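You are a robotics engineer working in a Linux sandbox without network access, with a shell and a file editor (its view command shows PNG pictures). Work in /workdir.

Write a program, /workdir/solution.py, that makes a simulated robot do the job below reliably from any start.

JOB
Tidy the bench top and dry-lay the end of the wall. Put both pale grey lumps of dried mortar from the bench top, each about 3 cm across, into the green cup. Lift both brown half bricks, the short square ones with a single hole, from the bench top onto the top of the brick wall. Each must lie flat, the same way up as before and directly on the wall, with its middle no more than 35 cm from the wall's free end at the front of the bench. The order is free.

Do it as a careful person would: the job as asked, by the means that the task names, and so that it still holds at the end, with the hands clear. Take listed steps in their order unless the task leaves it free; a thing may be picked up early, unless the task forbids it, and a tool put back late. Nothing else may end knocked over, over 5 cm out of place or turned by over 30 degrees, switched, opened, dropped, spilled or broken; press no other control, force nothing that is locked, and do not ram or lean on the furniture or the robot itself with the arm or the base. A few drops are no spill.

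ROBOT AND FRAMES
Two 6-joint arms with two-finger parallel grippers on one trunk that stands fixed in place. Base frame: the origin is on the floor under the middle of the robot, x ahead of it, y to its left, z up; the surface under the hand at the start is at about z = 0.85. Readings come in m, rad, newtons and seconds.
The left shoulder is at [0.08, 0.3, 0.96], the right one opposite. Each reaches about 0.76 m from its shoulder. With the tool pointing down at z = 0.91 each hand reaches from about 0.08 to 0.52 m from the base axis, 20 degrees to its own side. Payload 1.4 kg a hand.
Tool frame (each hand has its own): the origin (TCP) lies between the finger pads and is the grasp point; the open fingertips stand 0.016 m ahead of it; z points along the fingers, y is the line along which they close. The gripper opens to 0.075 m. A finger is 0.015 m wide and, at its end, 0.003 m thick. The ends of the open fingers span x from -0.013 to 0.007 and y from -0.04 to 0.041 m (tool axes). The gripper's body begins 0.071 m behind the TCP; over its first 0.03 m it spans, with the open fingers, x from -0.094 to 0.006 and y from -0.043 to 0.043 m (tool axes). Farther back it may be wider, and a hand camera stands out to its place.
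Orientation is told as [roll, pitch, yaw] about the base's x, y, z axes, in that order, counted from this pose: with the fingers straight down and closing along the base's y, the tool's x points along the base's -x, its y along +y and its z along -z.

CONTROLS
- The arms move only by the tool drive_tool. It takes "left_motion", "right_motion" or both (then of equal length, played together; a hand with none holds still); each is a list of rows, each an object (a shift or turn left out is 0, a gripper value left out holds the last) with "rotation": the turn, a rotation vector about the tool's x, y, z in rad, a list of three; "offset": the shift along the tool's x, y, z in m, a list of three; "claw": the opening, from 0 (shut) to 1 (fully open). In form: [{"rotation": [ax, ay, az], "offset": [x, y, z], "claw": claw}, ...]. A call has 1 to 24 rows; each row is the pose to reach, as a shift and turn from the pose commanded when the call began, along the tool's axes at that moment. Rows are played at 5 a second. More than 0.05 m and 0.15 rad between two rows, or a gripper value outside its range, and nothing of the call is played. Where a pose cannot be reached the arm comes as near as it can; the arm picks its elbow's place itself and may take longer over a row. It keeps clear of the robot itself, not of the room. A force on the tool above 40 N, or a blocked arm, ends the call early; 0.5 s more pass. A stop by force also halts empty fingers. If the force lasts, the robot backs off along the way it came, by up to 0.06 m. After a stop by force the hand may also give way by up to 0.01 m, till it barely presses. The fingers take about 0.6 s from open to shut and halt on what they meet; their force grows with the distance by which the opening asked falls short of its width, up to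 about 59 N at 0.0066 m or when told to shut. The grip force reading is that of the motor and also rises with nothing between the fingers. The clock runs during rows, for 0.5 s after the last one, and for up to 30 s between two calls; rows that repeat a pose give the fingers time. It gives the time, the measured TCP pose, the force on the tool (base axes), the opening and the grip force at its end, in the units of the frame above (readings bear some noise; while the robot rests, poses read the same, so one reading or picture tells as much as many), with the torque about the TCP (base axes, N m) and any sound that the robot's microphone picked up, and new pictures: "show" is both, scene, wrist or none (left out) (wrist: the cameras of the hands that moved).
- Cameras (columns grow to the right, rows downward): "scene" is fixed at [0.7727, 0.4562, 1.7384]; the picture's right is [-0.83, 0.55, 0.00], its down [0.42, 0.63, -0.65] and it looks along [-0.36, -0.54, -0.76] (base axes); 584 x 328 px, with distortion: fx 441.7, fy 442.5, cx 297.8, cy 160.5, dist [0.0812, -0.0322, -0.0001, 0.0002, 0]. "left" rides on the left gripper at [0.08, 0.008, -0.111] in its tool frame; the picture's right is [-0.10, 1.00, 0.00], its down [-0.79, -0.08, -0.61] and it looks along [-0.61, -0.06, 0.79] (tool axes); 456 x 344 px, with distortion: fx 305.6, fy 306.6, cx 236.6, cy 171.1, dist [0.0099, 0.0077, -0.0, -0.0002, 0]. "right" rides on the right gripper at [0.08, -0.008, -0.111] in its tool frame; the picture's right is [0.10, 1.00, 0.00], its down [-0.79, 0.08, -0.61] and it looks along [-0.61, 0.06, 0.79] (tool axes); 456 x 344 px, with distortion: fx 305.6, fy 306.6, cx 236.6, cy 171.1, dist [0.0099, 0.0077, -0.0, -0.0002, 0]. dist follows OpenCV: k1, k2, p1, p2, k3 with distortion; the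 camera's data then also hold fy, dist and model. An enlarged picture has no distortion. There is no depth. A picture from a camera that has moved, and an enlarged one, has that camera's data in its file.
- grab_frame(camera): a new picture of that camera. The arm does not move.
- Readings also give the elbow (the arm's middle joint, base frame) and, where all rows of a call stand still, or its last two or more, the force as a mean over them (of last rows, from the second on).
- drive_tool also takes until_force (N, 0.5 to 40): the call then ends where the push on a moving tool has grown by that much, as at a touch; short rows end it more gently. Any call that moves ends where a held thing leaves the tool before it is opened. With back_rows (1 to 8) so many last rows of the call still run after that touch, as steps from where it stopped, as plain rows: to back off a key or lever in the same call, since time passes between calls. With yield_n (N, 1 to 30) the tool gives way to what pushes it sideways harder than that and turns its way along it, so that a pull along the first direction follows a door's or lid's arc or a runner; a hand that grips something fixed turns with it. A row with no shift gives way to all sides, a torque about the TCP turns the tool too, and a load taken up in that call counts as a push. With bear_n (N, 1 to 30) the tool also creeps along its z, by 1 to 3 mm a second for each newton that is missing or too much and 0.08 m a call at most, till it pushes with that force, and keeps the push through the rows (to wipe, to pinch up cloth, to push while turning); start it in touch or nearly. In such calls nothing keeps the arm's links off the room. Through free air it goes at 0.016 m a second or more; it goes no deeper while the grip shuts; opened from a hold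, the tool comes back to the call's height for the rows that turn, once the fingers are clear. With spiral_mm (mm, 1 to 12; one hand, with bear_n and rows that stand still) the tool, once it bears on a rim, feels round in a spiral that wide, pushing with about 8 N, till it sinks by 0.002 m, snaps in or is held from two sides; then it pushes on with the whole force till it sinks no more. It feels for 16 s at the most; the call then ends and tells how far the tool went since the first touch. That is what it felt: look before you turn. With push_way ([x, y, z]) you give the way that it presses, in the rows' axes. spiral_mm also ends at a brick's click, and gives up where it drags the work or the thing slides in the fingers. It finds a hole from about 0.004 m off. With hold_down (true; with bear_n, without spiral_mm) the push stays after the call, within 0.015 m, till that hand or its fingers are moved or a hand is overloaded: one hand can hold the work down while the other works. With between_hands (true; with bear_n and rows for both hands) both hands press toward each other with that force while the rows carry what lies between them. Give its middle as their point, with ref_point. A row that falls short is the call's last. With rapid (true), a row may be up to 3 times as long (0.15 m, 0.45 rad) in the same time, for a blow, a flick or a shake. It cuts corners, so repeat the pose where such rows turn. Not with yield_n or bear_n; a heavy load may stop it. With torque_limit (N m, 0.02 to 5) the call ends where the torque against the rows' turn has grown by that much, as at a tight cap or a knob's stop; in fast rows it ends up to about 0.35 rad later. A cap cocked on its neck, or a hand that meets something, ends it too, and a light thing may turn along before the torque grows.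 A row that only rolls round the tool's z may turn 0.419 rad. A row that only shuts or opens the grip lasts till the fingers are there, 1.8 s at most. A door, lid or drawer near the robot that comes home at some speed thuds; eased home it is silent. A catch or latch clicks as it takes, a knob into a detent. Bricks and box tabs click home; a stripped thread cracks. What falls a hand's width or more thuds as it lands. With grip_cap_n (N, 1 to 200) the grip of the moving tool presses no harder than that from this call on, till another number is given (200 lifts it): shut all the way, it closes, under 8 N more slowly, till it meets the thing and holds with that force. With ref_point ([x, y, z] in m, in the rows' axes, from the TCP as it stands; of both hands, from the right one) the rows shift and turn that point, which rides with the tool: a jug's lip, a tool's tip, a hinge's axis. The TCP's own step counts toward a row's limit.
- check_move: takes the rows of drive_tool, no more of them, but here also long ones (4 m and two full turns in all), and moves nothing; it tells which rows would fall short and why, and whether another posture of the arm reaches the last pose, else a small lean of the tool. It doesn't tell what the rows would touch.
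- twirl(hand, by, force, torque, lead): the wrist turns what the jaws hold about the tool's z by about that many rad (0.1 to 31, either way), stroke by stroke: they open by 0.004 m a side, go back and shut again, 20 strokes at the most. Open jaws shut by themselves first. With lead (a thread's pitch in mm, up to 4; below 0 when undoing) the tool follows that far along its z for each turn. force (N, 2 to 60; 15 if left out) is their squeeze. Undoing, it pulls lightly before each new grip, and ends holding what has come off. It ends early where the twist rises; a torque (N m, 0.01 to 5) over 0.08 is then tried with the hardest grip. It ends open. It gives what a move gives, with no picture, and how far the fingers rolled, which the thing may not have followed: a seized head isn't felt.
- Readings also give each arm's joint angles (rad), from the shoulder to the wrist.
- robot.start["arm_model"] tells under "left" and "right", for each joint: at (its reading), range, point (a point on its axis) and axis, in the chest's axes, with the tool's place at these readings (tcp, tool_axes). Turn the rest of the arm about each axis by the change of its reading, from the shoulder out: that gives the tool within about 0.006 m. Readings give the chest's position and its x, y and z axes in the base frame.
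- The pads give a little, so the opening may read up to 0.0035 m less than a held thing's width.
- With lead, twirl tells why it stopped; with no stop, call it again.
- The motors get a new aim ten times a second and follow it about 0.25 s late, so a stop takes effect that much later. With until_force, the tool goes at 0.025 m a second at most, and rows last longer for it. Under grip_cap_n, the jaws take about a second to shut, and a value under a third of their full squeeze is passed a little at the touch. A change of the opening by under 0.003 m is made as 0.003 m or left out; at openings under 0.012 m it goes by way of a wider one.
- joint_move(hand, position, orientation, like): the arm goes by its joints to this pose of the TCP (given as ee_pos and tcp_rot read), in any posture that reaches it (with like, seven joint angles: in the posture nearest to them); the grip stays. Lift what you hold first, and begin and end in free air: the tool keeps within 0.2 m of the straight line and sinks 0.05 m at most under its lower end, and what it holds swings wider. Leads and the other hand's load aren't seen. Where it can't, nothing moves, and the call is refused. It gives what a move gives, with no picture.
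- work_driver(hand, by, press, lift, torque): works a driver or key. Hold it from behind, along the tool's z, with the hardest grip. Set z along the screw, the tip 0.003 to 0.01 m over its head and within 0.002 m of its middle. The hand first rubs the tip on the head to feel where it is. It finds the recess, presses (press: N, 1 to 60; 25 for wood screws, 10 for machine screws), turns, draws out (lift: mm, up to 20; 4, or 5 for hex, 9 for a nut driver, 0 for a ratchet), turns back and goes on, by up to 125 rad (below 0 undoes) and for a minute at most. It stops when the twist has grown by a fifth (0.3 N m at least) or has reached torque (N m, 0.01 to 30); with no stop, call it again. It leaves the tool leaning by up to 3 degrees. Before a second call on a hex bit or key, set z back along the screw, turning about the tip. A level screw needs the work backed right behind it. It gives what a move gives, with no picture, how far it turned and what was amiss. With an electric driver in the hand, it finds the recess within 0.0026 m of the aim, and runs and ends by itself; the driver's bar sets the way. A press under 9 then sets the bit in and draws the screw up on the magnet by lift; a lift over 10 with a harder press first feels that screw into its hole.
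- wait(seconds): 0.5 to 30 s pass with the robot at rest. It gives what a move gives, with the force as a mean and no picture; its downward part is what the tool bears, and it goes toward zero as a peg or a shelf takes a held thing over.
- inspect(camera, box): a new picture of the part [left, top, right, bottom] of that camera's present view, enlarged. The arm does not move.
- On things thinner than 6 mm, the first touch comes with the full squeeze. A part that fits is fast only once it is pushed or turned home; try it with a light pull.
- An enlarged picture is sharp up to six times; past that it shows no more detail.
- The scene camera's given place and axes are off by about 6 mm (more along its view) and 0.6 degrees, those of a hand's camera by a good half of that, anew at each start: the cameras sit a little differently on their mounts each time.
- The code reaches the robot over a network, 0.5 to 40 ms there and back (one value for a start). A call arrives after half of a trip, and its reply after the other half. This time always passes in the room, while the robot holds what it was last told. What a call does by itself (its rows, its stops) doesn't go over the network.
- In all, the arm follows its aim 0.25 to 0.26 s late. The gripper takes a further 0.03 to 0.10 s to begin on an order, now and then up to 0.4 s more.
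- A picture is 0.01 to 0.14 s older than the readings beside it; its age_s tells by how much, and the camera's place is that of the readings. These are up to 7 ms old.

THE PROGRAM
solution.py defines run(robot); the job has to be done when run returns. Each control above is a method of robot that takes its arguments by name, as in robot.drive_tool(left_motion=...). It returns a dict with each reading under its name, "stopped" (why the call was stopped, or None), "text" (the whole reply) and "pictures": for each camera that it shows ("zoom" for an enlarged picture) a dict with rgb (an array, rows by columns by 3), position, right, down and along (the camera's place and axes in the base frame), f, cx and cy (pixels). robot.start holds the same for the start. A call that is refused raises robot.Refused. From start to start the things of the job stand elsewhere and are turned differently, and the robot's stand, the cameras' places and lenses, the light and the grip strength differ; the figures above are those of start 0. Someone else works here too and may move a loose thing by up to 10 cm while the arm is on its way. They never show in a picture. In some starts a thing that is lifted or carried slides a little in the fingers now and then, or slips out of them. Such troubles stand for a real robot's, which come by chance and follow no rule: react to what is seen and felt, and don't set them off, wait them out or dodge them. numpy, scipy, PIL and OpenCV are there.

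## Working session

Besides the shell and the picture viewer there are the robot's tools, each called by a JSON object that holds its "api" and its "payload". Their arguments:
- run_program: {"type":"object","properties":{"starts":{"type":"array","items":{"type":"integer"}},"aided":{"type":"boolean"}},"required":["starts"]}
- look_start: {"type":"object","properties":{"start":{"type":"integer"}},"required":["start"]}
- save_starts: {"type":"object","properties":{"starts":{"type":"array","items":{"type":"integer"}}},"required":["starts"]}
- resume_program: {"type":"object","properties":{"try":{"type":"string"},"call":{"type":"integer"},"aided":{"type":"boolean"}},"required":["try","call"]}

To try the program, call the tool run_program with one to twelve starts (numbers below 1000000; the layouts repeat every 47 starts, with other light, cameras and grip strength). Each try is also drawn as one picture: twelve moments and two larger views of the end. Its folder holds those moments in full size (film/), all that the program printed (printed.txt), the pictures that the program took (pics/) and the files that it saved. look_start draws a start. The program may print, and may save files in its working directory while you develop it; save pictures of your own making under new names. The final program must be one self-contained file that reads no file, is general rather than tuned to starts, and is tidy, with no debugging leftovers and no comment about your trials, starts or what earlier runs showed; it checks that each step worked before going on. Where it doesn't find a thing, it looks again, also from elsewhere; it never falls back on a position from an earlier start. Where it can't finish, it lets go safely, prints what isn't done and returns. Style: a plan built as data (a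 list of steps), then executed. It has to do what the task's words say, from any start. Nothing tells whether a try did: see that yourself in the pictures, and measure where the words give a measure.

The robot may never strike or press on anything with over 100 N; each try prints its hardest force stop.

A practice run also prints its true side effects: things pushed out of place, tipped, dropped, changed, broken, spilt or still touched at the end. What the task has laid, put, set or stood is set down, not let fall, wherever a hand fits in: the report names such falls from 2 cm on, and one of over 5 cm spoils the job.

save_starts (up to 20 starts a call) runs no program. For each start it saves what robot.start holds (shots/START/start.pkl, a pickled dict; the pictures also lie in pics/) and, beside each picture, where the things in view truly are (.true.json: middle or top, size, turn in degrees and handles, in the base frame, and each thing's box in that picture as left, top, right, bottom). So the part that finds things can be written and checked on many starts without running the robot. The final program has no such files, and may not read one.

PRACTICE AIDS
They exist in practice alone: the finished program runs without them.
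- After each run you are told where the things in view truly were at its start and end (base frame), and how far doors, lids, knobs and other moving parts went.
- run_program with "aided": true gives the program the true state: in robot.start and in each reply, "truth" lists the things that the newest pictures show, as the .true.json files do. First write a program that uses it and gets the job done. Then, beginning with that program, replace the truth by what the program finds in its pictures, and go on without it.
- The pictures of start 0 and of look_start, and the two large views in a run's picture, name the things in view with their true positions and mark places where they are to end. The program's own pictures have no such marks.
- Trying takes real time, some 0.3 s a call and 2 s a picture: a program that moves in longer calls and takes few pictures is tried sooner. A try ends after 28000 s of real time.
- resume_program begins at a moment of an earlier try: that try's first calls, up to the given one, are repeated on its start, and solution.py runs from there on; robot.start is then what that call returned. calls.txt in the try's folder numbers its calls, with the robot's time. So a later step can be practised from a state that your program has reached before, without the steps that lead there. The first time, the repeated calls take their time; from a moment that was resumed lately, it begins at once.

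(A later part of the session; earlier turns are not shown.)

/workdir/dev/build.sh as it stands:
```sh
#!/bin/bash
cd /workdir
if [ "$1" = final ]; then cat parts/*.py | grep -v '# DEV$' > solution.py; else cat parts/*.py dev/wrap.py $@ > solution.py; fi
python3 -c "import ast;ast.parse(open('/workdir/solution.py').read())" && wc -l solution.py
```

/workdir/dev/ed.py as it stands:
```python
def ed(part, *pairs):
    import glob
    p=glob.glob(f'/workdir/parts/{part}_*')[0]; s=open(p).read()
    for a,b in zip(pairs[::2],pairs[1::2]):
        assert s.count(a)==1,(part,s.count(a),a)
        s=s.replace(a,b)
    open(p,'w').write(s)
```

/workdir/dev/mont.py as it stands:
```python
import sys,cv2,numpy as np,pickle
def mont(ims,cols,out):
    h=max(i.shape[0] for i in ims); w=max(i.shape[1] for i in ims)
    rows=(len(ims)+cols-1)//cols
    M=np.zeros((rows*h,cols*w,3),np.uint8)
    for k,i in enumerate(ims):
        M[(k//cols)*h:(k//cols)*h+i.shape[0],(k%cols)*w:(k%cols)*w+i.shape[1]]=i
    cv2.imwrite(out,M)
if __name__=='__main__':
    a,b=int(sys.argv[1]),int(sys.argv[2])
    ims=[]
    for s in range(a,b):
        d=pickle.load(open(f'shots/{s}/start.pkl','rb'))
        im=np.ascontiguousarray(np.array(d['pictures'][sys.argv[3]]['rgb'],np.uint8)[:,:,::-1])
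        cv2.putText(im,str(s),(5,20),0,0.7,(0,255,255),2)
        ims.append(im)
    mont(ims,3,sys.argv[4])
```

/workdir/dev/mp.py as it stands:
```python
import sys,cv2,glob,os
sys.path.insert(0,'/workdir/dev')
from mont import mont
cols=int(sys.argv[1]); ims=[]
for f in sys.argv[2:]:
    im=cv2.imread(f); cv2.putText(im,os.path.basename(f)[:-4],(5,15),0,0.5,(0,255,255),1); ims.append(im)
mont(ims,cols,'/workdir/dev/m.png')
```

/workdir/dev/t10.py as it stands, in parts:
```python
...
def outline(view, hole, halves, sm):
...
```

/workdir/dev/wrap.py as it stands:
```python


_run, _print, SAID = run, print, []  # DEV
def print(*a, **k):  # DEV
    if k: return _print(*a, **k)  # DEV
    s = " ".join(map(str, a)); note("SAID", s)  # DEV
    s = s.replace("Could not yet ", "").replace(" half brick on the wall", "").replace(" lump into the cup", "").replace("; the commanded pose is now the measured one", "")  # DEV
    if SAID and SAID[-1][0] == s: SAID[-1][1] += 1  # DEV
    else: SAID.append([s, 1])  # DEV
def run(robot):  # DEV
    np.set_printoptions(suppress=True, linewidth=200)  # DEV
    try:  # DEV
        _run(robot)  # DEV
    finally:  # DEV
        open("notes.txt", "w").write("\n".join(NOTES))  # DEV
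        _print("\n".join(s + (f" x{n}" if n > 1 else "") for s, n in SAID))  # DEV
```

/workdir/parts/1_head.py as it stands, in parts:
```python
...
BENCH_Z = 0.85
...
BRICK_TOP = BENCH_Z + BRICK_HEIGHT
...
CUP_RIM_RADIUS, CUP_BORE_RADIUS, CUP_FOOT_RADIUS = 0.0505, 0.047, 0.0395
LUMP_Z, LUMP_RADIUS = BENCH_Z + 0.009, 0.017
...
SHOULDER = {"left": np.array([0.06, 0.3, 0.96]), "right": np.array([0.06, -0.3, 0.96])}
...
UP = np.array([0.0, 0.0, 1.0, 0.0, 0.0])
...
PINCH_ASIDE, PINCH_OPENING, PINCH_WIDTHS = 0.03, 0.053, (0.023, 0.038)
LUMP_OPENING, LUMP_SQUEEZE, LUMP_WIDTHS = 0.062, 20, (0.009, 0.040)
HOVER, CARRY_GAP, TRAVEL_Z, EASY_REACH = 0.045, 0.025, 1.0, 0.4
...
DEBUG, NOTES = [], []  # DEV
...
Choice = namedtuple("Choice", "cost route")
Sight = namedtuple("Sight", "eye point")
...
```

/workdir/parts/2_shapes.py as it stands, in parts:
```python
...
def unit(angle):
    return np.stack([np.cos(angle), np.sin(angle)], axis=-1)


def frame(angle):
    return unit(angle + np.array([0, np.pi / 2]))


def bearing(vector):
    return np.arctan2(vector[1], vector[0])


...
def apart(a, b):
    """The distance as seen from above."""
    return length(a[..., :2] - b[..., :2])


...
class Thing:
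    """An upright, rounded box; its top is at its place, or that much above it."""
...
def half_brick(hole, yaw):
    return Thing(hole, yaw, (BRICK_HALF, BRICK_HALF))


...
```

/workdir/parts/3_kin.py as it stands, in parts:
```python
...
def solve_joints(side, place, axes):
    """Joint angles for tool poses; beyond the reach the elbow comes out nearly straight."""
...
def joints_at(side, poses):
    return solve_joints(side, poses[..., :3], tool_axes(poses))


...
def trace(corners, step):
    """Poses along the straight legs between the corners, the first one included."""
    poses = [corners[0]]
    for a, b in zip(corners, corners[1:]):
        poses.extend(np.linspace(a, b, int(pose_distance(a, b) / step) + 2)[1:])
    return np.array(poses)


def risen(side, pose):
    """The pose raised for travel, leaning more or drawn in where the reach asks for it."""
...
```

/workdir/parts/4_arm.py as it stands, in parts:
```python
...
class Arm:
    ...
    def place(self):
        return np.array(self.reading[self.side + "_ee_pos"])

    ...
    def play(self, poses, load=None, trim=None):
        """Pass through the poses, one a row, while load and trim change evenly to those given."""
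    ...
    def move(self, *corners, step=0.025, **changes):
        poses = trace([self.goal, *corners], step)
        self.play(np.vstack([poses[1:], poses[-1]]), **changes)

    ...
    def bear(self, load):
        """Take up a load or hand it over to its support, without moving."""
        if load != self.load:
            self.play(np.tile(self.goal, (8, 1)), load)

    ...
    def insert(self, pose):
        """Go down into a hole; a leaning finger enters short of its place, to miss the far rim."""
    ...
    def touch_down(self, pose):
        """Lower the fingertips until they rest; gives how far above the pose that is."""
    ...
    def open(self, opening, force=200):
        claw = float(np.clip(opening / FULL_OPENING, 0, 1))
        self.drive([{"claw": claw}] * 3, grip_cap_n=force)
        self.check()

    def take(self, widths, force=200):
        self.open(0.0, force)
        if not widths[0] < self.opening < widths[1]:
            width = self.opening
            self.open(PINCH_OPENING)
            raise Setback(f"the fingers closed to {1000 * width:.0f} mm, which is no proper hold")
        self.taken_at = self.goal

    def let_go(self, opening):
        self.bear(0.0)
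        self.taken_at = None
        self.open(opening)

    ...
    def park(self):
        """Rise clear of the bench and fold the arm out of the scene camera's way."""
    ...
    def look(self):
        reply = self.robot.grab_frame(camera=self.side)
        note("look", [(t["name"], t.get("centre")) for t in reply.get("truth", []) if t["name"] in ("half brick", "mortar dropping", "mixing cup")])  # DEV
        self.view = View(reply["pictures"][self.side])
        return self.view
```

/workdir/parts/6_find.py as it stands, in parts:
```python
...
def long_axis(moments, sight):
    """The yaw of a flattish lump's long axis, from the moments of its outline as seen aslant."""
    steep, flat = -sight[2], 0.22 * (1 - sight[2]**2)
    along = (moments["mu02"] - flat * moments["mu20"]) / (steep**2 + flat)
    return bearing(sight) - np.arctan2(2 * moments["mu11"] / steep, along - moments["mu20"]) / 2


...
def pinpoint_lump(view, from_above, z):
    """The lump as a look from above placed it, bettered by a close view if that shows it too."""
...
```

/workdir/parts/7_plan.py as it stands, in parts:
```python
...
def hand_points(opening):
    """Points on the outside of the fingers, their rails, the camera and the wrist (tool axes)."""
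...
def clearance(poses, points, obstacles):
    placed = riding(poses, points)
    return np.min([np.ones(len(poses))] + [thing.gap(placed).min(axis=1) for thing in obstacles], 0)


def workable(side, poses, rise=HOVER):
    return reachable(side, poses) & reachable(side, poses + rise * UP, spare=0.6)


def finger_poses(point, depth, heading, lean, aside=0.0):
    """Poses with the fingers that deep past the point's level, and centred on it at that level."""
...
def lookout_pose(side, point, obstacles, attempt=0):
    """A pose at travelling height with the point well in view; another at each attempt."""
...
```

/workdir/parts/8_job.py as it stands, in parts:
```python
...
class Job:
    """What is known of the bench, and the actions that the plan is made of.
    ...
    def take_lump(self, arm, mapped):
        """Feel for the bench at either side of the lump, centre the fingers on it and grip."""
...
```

View /workdir/runs/020_start0/film.png

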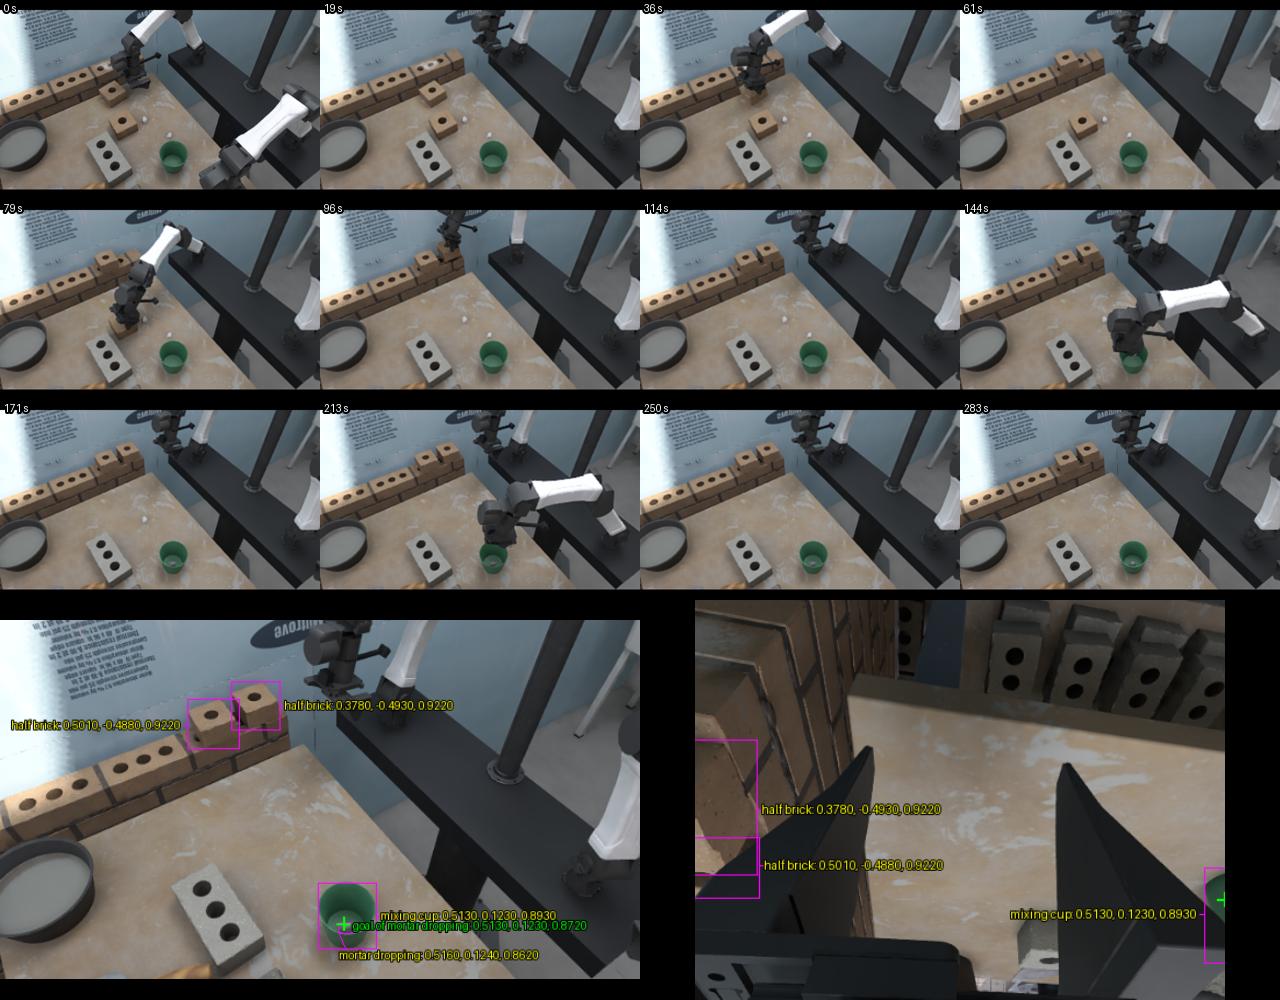

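```bash
cd /workdir && grep '^survey' runs/020_start4/notes.txt | tail -4 | cut -c1-330; sed -n 150,186p runs/020_start4/notes.txt | grep -v '^look' | sed 's/  */ /g' | cut -c1-120;  python3 dev/mp.py 1 runs/020_start4/film/08_*.png; grep -h '^off' runs/020*/notes.txt | awk '{printf "%d ", $2*1000}'; grep -c unseen runs/020*/notes.txt | tr '\n' ' '
```

```text
survey {'bricks': [], 'lumps': [[0.519, 0.139, 0.859], [0.813, 0.163, 0.859]], 'cups': [[0.432, 0.273, 0.935]], 'blocks': [[0.607, 0.049, 0.907], [0.61, -0.007, 0.907], [0.594, 0.303, 0.925], [0.597, 0.248, 0.925]]}
survey {'bricks': [], 'lumps': [[0.514, 0.134, 0.859], [0.811, 0.166, 0.859]], 'cups': [[0.432, 0.273, 0.935]], 'blocks': [[0.606, 0.049, 0.907], [0.609, -0.007, 0.907], [0.595, 0.304, 0.925], [0.597, 0.25, 0.925]]}
survey {'bricks': [], 'lumps': [[0.514, 0.135, 0.859], [0.801, 0.168, 0.859]], 'cups': [[0.432, 0.273, 0.935]], 'blocks': [[0.606, 0.048, 0.907], [0.609, -0.007, 0.907], [0.595, 0.304, 0.925], [0.598, 0.249, 0.925]]}
survey {'bricks': [], 'lumps': [[0.514, 0.135, 0.859], [0.81, 0.165, 0.859]], 'cups': [[0.432, 0.273, 0.935]], 'blocks': [[0.606, 0.048, 0.907], [0.609, -0.007, 0.907], [0.594, 0.304, 0.925], [0.597, 0.249, 0.925]]}
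 left 6 goal [0.5085 0.1483 0.8756 0.1751 0.75 ] miss [ 3. -1. 14. 13. 13.] w 0.0619 F [-0.4, -0.4, 0.9] 
 left 2 goal [0.5085 0.1483 0.8701 0.1751 0.75 ] miss [ 3. -2. 13. 15. 14.] w 0.0619 F [-0.5, -1.0, 2.0] 
 left 2 goal [0.5085 0.1483 0.8646 0.1751 0.75 ] miss [ 4. -2. 14. 15. 14.] w 0.0619 F [-0.2, -0.4, 2.0] 
 left 2 goal [0.5085 0.1483 0.8591 0.1751 0.75 ] miss [ 4. -2. 13. 15. 13.] w 0.0619 F [1.1, -0.5, 1.6] 
 left 2 goal [0.5085 0.1483 0.8536 0.1751 0.75 ] miss [ 5. -2. 15. 17. 18.] w 0.0619 F [-0.1, 0.4, 3.0] 
 left 2 goal [0.5085 0.1483 0.8481 0.1751 0.75 ] miss [ 5. -2. 20. 17. 20.] w 0.0619 F [-1.3, -2.3, 5.9] 
 left 2 goal [0.5085 0.1483 0.8426 0.1751 0.75 ] miss [ 5. -2. 25. 17. 25.] w 0.0619 F [-2.2, -1.1, 8.5] 
off 0.0051
close 0.0018 [0.5161 0.151 0.8608] [-1.3267 3.8235 0. ]
 left 9 goal [0.5119 0.1502 0.9126 0.1751 0.75 ] miss [-0. 0. -1. 5. -8.] w 0.0619 F [-0.3, -1.1, -2.4] 
 left 6 goal [0.5119 0.1502 0.8756 0.1751 0.75 ] miss [ 4. -1. 15. 18. 13.] w 0.0619 F [-0.9, -0.8, 2.1] 
 left 2 goal [0.5119 0.1502 0.8701 0.1751 0.75 ] miss [ 4. -1. 14. 20. 13.] w 0.0619 F [0.8, -0.9, 1.5] 
 left 2 goal [0.5119 0.1502 0.8646 0.1751 0.75 ] miss [ 4. -2. 13. 20. 13.] w 0.0619 F [-1.2, 0.2, 2.2] 
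 left 2 goal [0.5119 0.1502 0.8591 0.1751 0.75 ] miss [ 4. -1. 14. 22. 14.] w 0.0619 F [-0.8, -0.3, 1.5] 
 left 2 goal [0.5119 0.1502 0.8536 0.1751 0.75 ] miss [ 5. -1. 15. 24. 17.] w 0.0619 F [-0.7, -0.2, 1.7] 
 left 2 goal [0.5119 0.1502 0.8481 0.1751 0.75 ] miss [ 5. -1. 20. 26. 17.] w 0.0619 F [-1.3, 0.0, 5.6] 
 left 2 goal [0.5119 0.1502 0.8426 0.1751 0.75 ] miss [ 5. -1. 25. 24. 20.] w 0.0619 F [-2.8, -0.6, 8.5] 
off 0.0053
close 0.0021 [0.5153 0.1515 0.8611] [-5.9133 1.9225 0. ]
 left 9 goal [0.511 0.1507 0.9129 0.1751 0.75 ] miss [ 0. 1. -1. 12. -8.] w 0.0619 F [-1.4, 0.7, -2.5] 
 left 6 goal [0.511 0.1507 0.8759 0.1751 0.75 ] miss [ 3. -1. 13. 24. 13.] w 0.0619 F [1.3, -1.2, 2.4] 
 left 2 goal [0.511 0.1507 0.8704 0.1751 0.75 ] miss [ 4. -1. 14. 24. 15.] w 0.0619 F [-1.0, 0.4, 2.3] 
 left 2 goal [0.511 0.1507 0.8649 0.1751 0.75 ] miss [ 4. -1. 14. 23. 13.] w 0.0619 F [0.3, -0.9, 2.0] 
 left 2 goal [0.511 0.1507 0.8594 0.1751 0.75 ] miss [ 5. -2. 14. 24. 13.] w 0.0619 F [0.1, -0.4, 0.9] 
 left 2 goal [0.511 0.1507 0.8539 0.1751 0.75 ] miss [ 5. -1. 15. 24. 15.] w 0.0619 F [-0.4, -1.1, 3.1] 
 left 2 goal [0.511 0.1507 0.8484 0.1751 0.75 ] miss [ 5. -1. 20. 23. 15.] w 0.0619 F [-1.5, -0.5, 5.9] 
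 left 2 goal [0.511 0.1507 0.8429 0.1751 0.75 ] miss [ 5. -2. 25. 18. 19.] w 0.0619 F [-2.3, -1.3, 8.7] 
off 0.0054
close 0.002 [0.5153 0.1517 0.861 ] [-4.8642 1.8385 0. ]
 left 3 goal [0.511 0.1507 0.8429 0.1751 0.75 ] miss [13. -2. 24. 41. 56.] w 0.0 F [-2.8, 1.2, 3.1] 
 left 3 goal [0.511 0.1507 0.8429 0.1751 0.75 ] miss [15. -9. 26. 52. 62.] w 0.0527 F [-2.9, 0.3, 4.0] 
4 1 1 3 3 3 1 2 2 1 3 3 2 2 3 2 6 2 1 5 1 4 3 3 2 2 3 2 2 1 1 3 3 1 0 3 2 2 3 1 3 3 5 5 5 3 4 runs/020_start0/notes.txt:0 runs/020_start1/notes.txt:0 runs/020_start10/notes.txt:0 runs/020_start12/notes.txt:0 runs/020_start13/notes.txt:0 runs/020_start14/notes.txt:0 runs/020_start15/notes.txt:0 runs/020_start16/notes.txt:0 runs/020_start18/notes.txt:0 runs/020_start2/notes.txt:0 runs/020_start26/notes.txt:0 runs/020_start4/notes.txt:0 
```

View /workdir/dev/m.png

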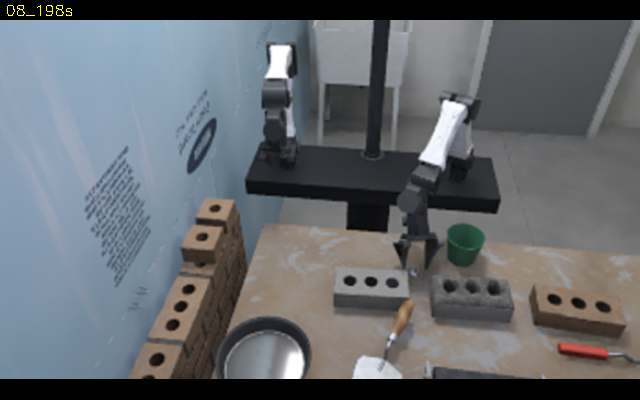

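```bash
cd /workdir && cat > /tmp/e.py <<'E'
import sys; sys.path.insert(0,'/workdir/dev')
from ed import ed
ed(1,"HOVER, CARRY_GAP, TRAVEL_Z, EASY_REACH = 0.045, 0.025, 1.0, 0.4","HOVER, CARRY_GAP, TRAVEL_Z = 0.045, 0.03, 1.0\nEASY_REACH, FULL_REACH = 0.4, 0.71",
"LUMP_OPENING, LUMP_SQUEEZE, LUMP_WIDTHS = 0.062, 20, (0.009, 0.040)","LUMP_OPENING, LUMP_SQUEEZE, LUMP_WIDTHS = 0.062, 20, (0.009, 0.040)\nLIGHT_PRESS = 2.5")
ed(4,'''    def settle(self, within''','''    def relax(self, press=0.0):
        """Bring the command to where the arm is, so that it pushes straight down or not at all."""
        trim = solve_joints(self.side, self.place, self.axes) - joints_at(self.side, self.pose)
        self.play(np.linspace(self.goal, self.pose, 9)[1:], -press, trim)

    def settle(self, within''',
'''                return heights[-1] - pose[2]
''','''                self.relax(LIGHT_PRESS)
                return self.place[2] - pose[2]
''',
'''        self.bear(0.0)
        self.taken_at = None
        self.open(opening)
''','''        self.taken_at = None
        self.open(opening)
''',
'''            self.let_go(PINCH_OPENING)
''','''            self.bear(0.0)
            self.relax()
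            self.let_go(PINCH_OPENING)
''',
'''        self.move(pose + 0.008 * UP, step=0.008)
''','''        self.move(pose + 0.008 * UP, step=0.008, trim=np.zeros(6))
''')
ed(6,"long_axis(moments, sight), radius=LUMP_RADIUS, above=LUMP_Z - BENCH_Z)","long_axis(moments, sight), radius=np.ptp(outline[:, 0]) / 2, above=LUMP_Z - BENCH_Z)")
ed(1,"LUMP_Z, LUMP_RADIUS = BENCH_Z + 0.009, 0.017","LUMP_Z = BENCH_Z + 0.009")
ed(8,'''        arm.let_go(PINCH_OPENING)
        arm.move(give''','''        arm.relax()
        arm.let_go(PINCH_OPENING)
        arm.move(give''',
'''            arm.play(trace([arm.goal, np.r_[arm.place[:2], arm.goal[2:]]], 0.003), load=0.0)
''','''            arm.relax()
''',
'''        strays = [''','''        lumps = [lump for lump in lumps
                 if any(apart(lump.place, shoulder) < FULL_REACH for shoulder in SHOULDER.values())]
        strays = [''',
'''        offset = pose - np.r_[lump.place, 0, 0]
        for tolerance in (0.003, 0.004, 0.005, 0.02):
            from_above = Sight(arm.view.eye, lump.place)
            level = lump.place[2] + arm.touch_down(pose)
            lump = pinpoint_lump(arm.look(), from_above, level)
            pose = offset + np.r_[lump.place, 0, 0]
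''','''        offset, drift = pose - np.r_[lump.place, 0, 0], np.zeros(5)
        for tolerance in (0.0025, 0.003, 0.004, 0.02):
            from_above, width = Sight(arm.view.eye, lump.place), 2 * lump.radius
            level = lump.place[2] + arm.touch_down(pose - drift)
            drift[:2] += arm.place[:2] - pose[:2]
            lump = pinpoint_lump(arm.look(), from_above, level)
            pose = offset + np.r_[lump.place, 0, 0]
''',
'''            arm.move(arm.pose + 0.014 * UP, pose + HOVER * UP, step=0.01)
            arm.settle()
''','''            arm.move(arm.pose + 0.02 * UP, pose + HOVER * UP, step=0.01, load=0.0)
''',
'''        arm.take(LUMP_WIDTHS, LUMP_SQUEEZE)
        arm.move(pose + HOVER * UP, step=0.01)
''','''        self.dbg = width, frame(pose[3]) @ (arm.place - pose[:3])[:2], arm.place  # DEV
        arm.take(LUMP_WIDTHS, LUMP_SQUEEZE)
        self.dbg += arm.opening, arm.place  # DEV
        arm.move(pose + HOVER * UP, step=0.01, load=0.0)
''')
E
python3 /tmp/e.py; grep -n "load" parts/4_arm.py parts/8_job.py | cut -c1-150
```

```text
parts/4_arm.py:4:    """Drives one soft arm: aims above the goal by the sag under a load and trims out the rest."""
parts/4_arm.py:8:        self.load, self.taken_at, self.view = 0.0, None, None
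parts/4_arm.py:29:    def sag(self, joints, load):
parts/4_arm.py:30:        return load * follow_chain(self.side, joints)[2] / STIFFNESS
parts/4_arm.py:35:        self.command = joints + self.sag(joints, self.load)
parts/4_arm.py:50:                self.load, self.taken_at = 0.0, None
parts/4_arm.py:58:    def play(self, poses, load=None, trim=None):
parts/4_arm.py:59:        """Pass through the poses, one a row, while load and trim change evenly to those given."""
parts/4_arm.py:60:        loads, trims = (np.linspace(now, now if then is None else then, len(poses) + 1)[1:]
parts/4_arm.py:61:                        for now, then in ((self.load, load), (self.trim, trim)))
parts/4_arm.py:63:                            for joints, weight in zip(joints_at(self.side, poses), loads)]
parts/4_arm.py:75:            self.load, self.trim = loads[last], trims[last]
parts/4_arm.py:89:    def bear(self, load):
parts/4_arm.py:90:        """Take up a load or hand it over to its support, without moving."""
parts/4_arm.py:91:        if load != self.load:
parts/4_arm.py:92:            self.play(np.tile(self.goal, (8, 1)), load)
parts/8_job.py:168:            arm.play(trace([hook, end], 0.006), load=-6.0)
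parts/8_job.py:234:            arm.move(arm.pose + 0.02 * UP, pose + HOVER * UP, step=0.01, load=0.0)
parts/8_job.py:239:        arm.move(pose + HOVER * UP, step=0.01, load=0.0)
```

```bash
cd /workdir && cat > /tmp/e.py <<'E'
import sys; sys.path.insert(0,'/workdir/dev')
from ed import ed
ed(4,'''        self.move(pose + 0.008 * UP, step=0.008, trim=np.zeros(6))
''','''        self.move(pose + 0.008 * UP, step=0.008)
''',
'''            self.move(risen(self.side, self.goal), risen(self.side, pose), pose, trim=np.zeros(6))
''','''            self.move(risen(self.side, self.goal), risen(self.side, pose), pose,
                      load=max(self.load, 0.0), trim=np.zeros(6))
''')
ed(8,"offset, drift = pose - np.r_[lump.place, 0, 0], np.zeros(5)","offset, drift, trim = pose - np.r_[lump.place, 0, 0], np.zeros(5), arm.trim",
"pose + HOVER * UP, step=0.01, load=0.0)\n            lump","pose + HOVER * UP, step=0.01, load=0.0, trim=trim)\n            lump")
E
python3 /tmp/e.py; cat > dev/exp_grip3.py <<'E'
def _run(robot):
    global plan_lump, lookout_pose, LUMP_SQUEEZE, LIGHT_PRESS
    T=robot.start['truth']; job=Job(robot); L=job.arms['left']; L.park(); job.arms['right'].park()
    T=robot.grab_frame(camera='scene')['truth']
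    job.obstacles=lambda *a:[]; job.failures_at=lambda t:1
    rng=np.random.default_rng(SEED+int(robot.start['left_ee_pos'][0]*1e4)+int(robot.start['right_ee_pos'][1]*-1e4))
    OB=[half_brick(np.r_[t['centre'][:2],BRICK_TOP],np.radians(t['yaw'])) for t in T if t['name']=='half brick']+[Thing(np.r_[t['centre'][:2],0.935],radius=CUP_RIM_RADIUS) for t in T if t['name']=='mixing cup']+[Thing(np.r_[t['centre'][:2],0.85+t['size'][2]],np.radians(t['yaw']),(t['size'][0]/2,t['size'][1]/2)) for t in T if 'block' in t['name']]
    import pickle; OUT=[]
    for size in (0.027,0.034):
      t=[t for t in T if t['name']=='mortar dropping' and t['size'][0]==size]
      if not t: continue
      t=t[0]; home=np.r_[t['centre'][:2],LUMP_Z]; home[0]=max(home[0],0.39)
      def truth(): return [u for u in robot.grab_frame(camera='left')['truth'] if u['name']=='mortar dropping' and u['size'][0]==size][0]
      for k in range(COUNTS[size>0.03]):
        lump=Thing(np.r_[t['centre'][:2],LUMP_Z],radius=0.017); az=bearing(home-SHOULDER['left'])
        for _ in range(200):
            lean=rng.choice(LEANS); h=az+rng.uniform(-0.8,0.8); fw=rng.choice(FW); LUMP_SQUEEZE=float(rng.choice(FORCES)); LIGHT_PRESS=float(rng.choice(PRESS))
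            mk=lambda l:finger_poses(l.place+np.r_[fw*unit(h),0],0.009,h,np.array([lean]))
            if all(workable('left',mk(x))[0] and clearance(mk(x),hand_points(LUMP_OPENING),OB)[0]>0.015 for x in (lump,Thing(home))): break
        else: break
        plan_lump=lambda side,l,o,f=None:Choice(0,mk(l)); lookout_pose=lambda *a:mk(lump)[0]+HOVER*UP
        r=dict(size=size,lean=lean,h=h,fw=fw,F=LUMP_SQUEEZE,press=LIGHT_PRESS,t0=t); job.dbg=None; n0=len(NOTES)
        try:
            L.open(LUMP_OPENING)
            if k: L.move(lookout_pose(),trim=np.zeros(6))
            job.take_lump(L,lump); r['w1']=L.opening; r['stage']='lifted'; g=L.goal
            L.move(g+[0,0.01,0.01,0.1,0.12],g+[0,-0.01,0,-0.1,0],g+[0,0.01,0.01,0.1,0.12],g)
            r['w2']=L.opening; u=truth(); r['loc']=(np.array(u['centre'])-L.place)@L.axes; r['stage']='ok'
            p2=mk(Thing(home))[0]; p2[2]=L.taken_at[2]-0.006
            L.move(p2+0.02*UP,p2,step=0.015); L.let_go(LUMP_OPENING)
        except Setback as e:
            r['fail']=str(e); L.taken_at=None
        r['dbg']=job.dbg; r['landings']=sum(x.startswith('close') for x in NOTES[n0:])
        L.open(LUMP_OPENING); L.move(np.r_[L.goal[:2],0.92,L.goal[3:]],load=0.0)
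        OUT.append(r)
        try: t=r['t1']=truth()
        except IndexError: break
        finally: pickle.dump(OUT,open('grip.pkl','wb'))
      L.park()
SEED=0; COUNTS=(14,12); LEANS=[0.3,0.45,0.6,0.75]; FW=[0,0.003,0.006]; FORCES=[7,12,20]; PRESS=[1.5,4]
E
dev/build.sh dev/exp_grip3.py
```

```text
1413 solution.py
```

{"api": "run_program", "payload": {"starts": [0,1,10,14,19,21,25,26,3,60], "aided": true}}

```text
start 0: the program ran to its end; ended at 1108 s after 943 calls; force stops 1, the hardest at 40 N; side effects: none; picture: runs/021_start0/film.png
truly, at the start (base frame, m): mortar dropping middle [0.504, -0.114, 0.86], turned -133.0 degrees; mixing cup middle [0.512, 0.122, 0.893], turned -149.0 degrees; mortar dropping middle [0.452, 0.011, 0.858], turned -155.0 degrees; half brick middle [0.557, -0.311, 0.878], turned -81.0 degrees; brick wall top top [0.5, -0.491, 0.894], turned -90.0 degrees; half brick middle [0.596, -0.13, 0.878], turned -90.0 degrees; mortared block middle [0.711, 0.235, 0.887], turned -88.0 degrees; face brick middle [0.711, 0.49, 0.878], turned -94.0 degrees; concrete block middle [0.711, -0.02, 0.878], turned -87.0 degrees
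truly, at the end (base frame, m): mortar dropping middle [0.506, -0.108, 0.86], turned 157.0 degrees; mixing cup middle [0.512, 0.122, 0.893], turned -149.0 degrees; mortar dropping middle [0.453, 0.013, 0.858], turned 146.0 degrees; half brick middle [0.557, -0.311, 0.878], turned -81.0 degrees; brick wall top top [0.5, -0.491, 0.894], turned -90.0 degrees; half brick middle [0.596, -0.13, 0.878], turned -90.0 degrees

start 1: the program ran to its end; ended at 1046 s after 884 calls; force stops 0; side effects: none; picture: runs/021_start1/film.png
truly, at the start (base frame, m): mortar dropping middle [0.332, 0.078, 0.86], turned 121.0 degrees; mixing cup middle [0.42, 0.222, 0.893], turned 170.0 degrees; mortar dropping middle [0.444, 0.038, 0.858], turned 65.0 degrees; half brick middle [0.46, -0.254, 0.878], turned -74.0 degrees; brick wall top top [0.5, -0.441, 0.894], turned -90.0 degrees; half brick middle [0.421, -0.085, 0.878], turned -90.0 degrees; mortared block middle [0.625, 0.285, 0.887], turned -88.0 degrees; face brick middle [0.625, 0.54, 0.878], turned -94.0 degrees; concrete block middle [0.625, 0.03, 0.878], turned -87.0 degrees; brick trowel middle [0.836, 0.066, 0.883], turned -22.0 degrees
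truly, at the end (base frame, m): mortar dropping middle [0.395, 0.083, 0.86], turned 146.0 degrees; mixing cup middle [0.42, 0.222, 0.893], turned 170.0 degrees; mortar dropping middle [0.449, 0.048, 0.859], turned -127.0 degrees; half brick middle [0.46, -0.254, 0.878], turned -74.0 degrees; brick wall top top [0.5, -0.441, 0.894], turned -90.0 degrees; half brick middle [0.421, -0.085, 0.878], turned -90.0 degrees

start 10: the program ran to its end; ended at 1191 s after 997 calls; force stops 0; side effects: none; picture: runs/021_start10/film.png
truly, at the start (base frame, m): mortar dropping middle [0.412, -0.026, 0.86], turned 149.0 degrees; mixing cup middle [0.424, 0.192, 0.893], turned 2.0 degrees; mortar dropping middle [0.46, -0.032, 0.858], turned -91.0 degrees; half brick middle [0.433, -0.297, 0.878], turned 5.0 degrees; brick wall top top [0.5, -0.491, 0.894], turned -90.0 degrees; half brick middle [0.44, -0.14, 0.878], turned 4.0 degrees; mortared block middle [0.665, 0.197, 0.887], turned -88.0 degrees; concrete block middle [0.665, -0.058, 0.878], turned -87.0 degrees
truly, at the end (base frame, m): mortar dropping middle [0.416, -0.023, 0.86], turned 143.0 degrees; mixing cup middle [0.515, 0.232, 0.893], turned 1.0 degrees; mortar dropping middle [0.463, -0.029, 0.858], turned -32.0 degrees; half brick middle [0.433, -0.297, 0.878], turned 5.0 degrees; brick wall top top [0.5, -0.491, 0.894], turned -90.0 degrees; half brick middle [0.44, -0.14, 0.878], turned 4.0 degrees

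start 14: the program ran to its end; ended at 1074 s after 899 calls; force stops 0; side effects: none; picture: runs/021_start14/film.png
truly, at the start (base frame, m): mortar dropping middle [0.379, 0.116, 0.86], turned -99.0 degrees; mixing cup middle [0.555, 0.288, 0.893], turned 79.0 degrees; mortar dropping middle [0.456, 0.028, 0.858], turned -141.0 degrees; half brick middle [0.466, -0.231, 0.878], turned -173.0 degrees; brick wall top top [0.5, -0.441, 0.894], turned -90.0 degrees; half brick middle [0.521, -0.083, 0.878], turned -7.0 degrees; mortared block middle [0.709, 0.285, 0.887], turned -88.0 degrees; face brick middle [0.709, 0.54, 0.878], turned -94.0 degrees; concrete block middle [0.709, 0.03, 0.878], turned -87.0 degrees
truly, at the end (base frame, m): mortar dropping middle [0.398, 0.125, 0.86], turned -55.0 degrees; mixing cup middle [0.555, 0.288, 0.893], turned 79.0 degrees; mortar dropping middle [0.462, 0.035, 0.858], turned 152.0 degrees; half brick middle [0.466, -0.231, 0.878], turned -173.0 degrees; brick wall top top [0.5, -0.441, 0.894], turned -90.0 degrees; half brick middle [0.521, -0.083, 0.878], turned -7.0 degrees

start 19: the program ran to its end; ended at 1039 s after 908 calls; force stops 0; side effects: none; picture: runs/021_start19/film.png
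truly, at the start (base frame, m): mortar dropping middle [0.449, -0.006, 0.86], turned 86.0 degrees; mixing cup middle [0.511, 0.281, 0.893], turned 102.0 degrees; mortar dropping middle [0.492, 0.14, 0.858], turned -88.0 degrees; half brick middle [0.505, -0.197, 0.878], turned -74.0 degrees; brick wall top top [0.5, -0.391, 0.894], turned -90.0 degrees; half brick middle [0.553, -0.037, 0.878], turned 27.0 degrees; mortared block middle [0.718, 0.335, 0.887], turned -88.0 degrees; concrete block middle [0.718, 0.08, 0.878], turned -87.0 degrees
truly, at the end (base frame, m): mortar dropping middle [0.458, -0.016, 0.86], turned 161.0 degrees; mixing cup middle [0.511, 0.281, 0.893], turned 102.0 degrees; mortar dropping middle [0.579, 0.124, 0.858], turned -167.0 degrees; half brick middle [0.505, -0.197, 0.878], turned -74.0 degrees; brick wall top top [0.5, -0.391, 0.894], turned -90.0 degrees; half brick middle [0.553, -0.037, 0.878], turned 27.0 degrees

start 21: the program ran to its end; ended at 1003 s after 811 calls; force stops 0; side effects: none; picture: runs/021_start21/film.png
truly, at the start (base frame, m): mortar dropping middle [0.383, 0.043, 0.86], turned -65.0 degrees; mixing cup middle [0.474, 0.247, 0.893], turned -74.0 degrees; mortar dropping middle [0.432, 0.095, 0.858], turned 148.0 degrees; half brick middle [0.526, -0.195, 0.878], turned -56.0 degrees; half brick middle [0.513, -0.046, 0.878], turned 99.0 degrees; mortared block middle [0.665, 0.301, 0.887], turned -88.0 degrees; concrete block middle [0.665, 0.046, 0.878], turned -87.0 degrees; face brick middle [0.665, 0.556, 0.878], turned -94.0 degrees
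truly, at the end (base frame, m): mortar dropping middle [0.391, 0.039, 0.86], turned -51.0 degrees; mixing cup middle [0.474, 0.247, 0.893], turned -74.0 degrees; mortar dropping middle [0.435, 0.093, 0.858], turned 152.0 degrees; half brick middle [0.526, -0.195, 0.878], turned -56.0 degrees; brick wall top top [0.5, -0.391, 0.894], turned -90.0 degrees; half brick middle [0.513, -0.046, 0.878], turned 99.0 degrees

start 25: the program ran to its end; ended at 1054 s after 911 calls; force stops 0; side effects: none; picture: runs/021_start25/film.png
truly, at the start (base frame, m): mortar dropping middle [0.487, -0.068, 0.86], turned 22.0 degrees; mixing cup middle [0.552, 0.325, 0.893], turned -92.0 degrees; mortar dropping middle [0.576, 0.106, 0.858], turned -108.0 degrees; half brick middle [0.655, -0.196, 0.878], turned -53.0 degrees; brick wall top top [0.65, -0.391, 0.894], turned -90.0 degrees; half brick middle [0.603, -0.041, 0.878], turned -107.0 degrees; mortared block middle [0.739, 0.335, 0.887], turned -88.0 degrees; concrete block middle [0.739, 0.08, 0.878], turned -87.0 degrees; face brick middle [0.739, 0.59, 0.878], turned -94.0 degrees
truly, at the end (base frame, m): mortar dropping middle [0.506, -0.092, 0.86], turned -21.0 degrees; mixing cup middle [0.552, 0.325, 0.893], turned -92.0 degrees; mortar dropping middle [0.623, 0.061, 0.858], turned -177.0 degrees; half brick middle [0.655, -0.196, 0.878], turned -53.0 degrees; brick wall top top [0.65, -0.391, 0.894], turned -90.0 degrees; half brick middle [0.603, -0.041, 0.878], turned -107.0 degrees

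start 26: the program ran to its end; ended at 398 s after 327 calls; force stops 0; side effects: mortar dropping on the floor; picture: runs/021_start26/film.png
truly, at the start (base frame, m): mortar dropping middle [0.471, 0.005, 0.86], turned -87.0 degrees; mixing cup middle [0.509, 0.228, 0.893], turned 177.0 degrees; mortar dropping middle [0.581, 0.128, 0.858], turned 118.0 degrees; half brick middle [0.593, -0.149, 0.878], turned 73.0 degrees; brick wall top top [0.65, -0.391, 0.894], turned -90.0 degrees; half brick middle [0.613, 0.022, 0.878], turned 175.0 degrees; mortared block middle [0.733, 0.335, 0.887], turned -88.0 degrees
truly, at the end (base frame, m): mortar dropping middle [0.467, -0.028, 0.007], turned 75.0 degrees; mixing cup middle [0.509, 0.228, 0.893], turned 177.0 degrees; mortar dropping middle [0.581, 0.128, 0.858], turned 118.0 degrees; half brick middle [0.593, -0.149, 0.878], turned 73.0 degrees; brick wall top top [0.65, -0.391, 0.894], turned -90.0 degrees; half brick middle [0.613, 0.022, 0.878], turned 175.0 degrees

start 3: the program ran to its end; ended at 589 s after 494 calls; force stops 0; side effects: none; picture: runs/021_start3/film.png
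truly, at the start (base frame, m): mortar dropping middle [0.425, -0.087, 0.86], turned 79.0 degrees; mixing cup middle [0.526, 0.287, 0.893], turned 16.0 degrees; mortar dropping middle [0.494, 0.191, 0.858], turned -79.0 degrees; half brick middle [0.539, -0.148, 0.878], turned 137.0 degrees; brick wall top top [0.6, -0.441, 0.894], turned -90.0 degrees; half brick middle [0.549, 0.013, 0.878], turned 92.0 degrees; mortared block middle [0.671, 0.285, 0.887], turned -88.0 degrees; concrete block middle [0.671, 0.03, 0.878], turned -87.0 degrees; face brick middle [0.671, 0.54, 0.878], turned -94.0 degrees
truly, at the end (base frame, m): mortar dropping middle [0.426, -0.072, 0.86], turned 122.0 degrees; mixing cup middle [0.526, 0.287, 0.893], turned 16.0 degrees; mortar dropping middle [0.495, 0.194, 0.858], turned -92.0 degrees; half brick middle [0.539, -0.148, 0.878], turned 137.0 degrees; brick wall top top [0.6, -0.441, 0.894], turned -90.0 degrees; half brick middle [0.549, 0.013, 0.878], turned 92.0 degrees

start 60: the program ran to its end; ended at 1083 s after 913 calls; force stops 0; side effects: none; picture: runs/021_start60/film.png
truly, at the start (base frame, m): mortar dropping middle [0.515, -0.053, 0.86], turned 156.0 degrees; mixing cup middle [0.563, 0.242, 0.893], turned 36.0 degrees; mortar dropping middle [0.59, 0.078, 0.858], turned 47.0 degrees; half brick middle [0.598, -0.189, 0.878], turned -158.0 degrees; brick wall top top [0.65, -0.391, 0.894], turned -90.0 degrees; half brick middle [0.6, -0.03, 0.878], turned -90.0 degrees; mortared block middle [0.715, 0.335, 0.887], turned -88.0 degrees; concrete block middle [0.715, 0.08, 0.878], turned -87.0 degrees; face brick middle [0.715, 0.59, 0.878], turned -94.0 degrees
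truly, at the end (base frame, m): mortar dropping middle [0.51, -0.061, 0.86], turned 146.0 degrees; mixing cup middle [0.563, 0.242, 0.893], turned 36.0 degrees; mortar dropping middle [0.589, 0.075, 0.858], turned 6.0 degrees; half brick middle [0.598, -0.189, 0.878], turned -158.0 degrees; brick wall top top [0.65, -0.391, 0.894], turned -90.0 degrees; half brick middle [0.6, -0.03, 0.878], turned -90.0 degrees
```

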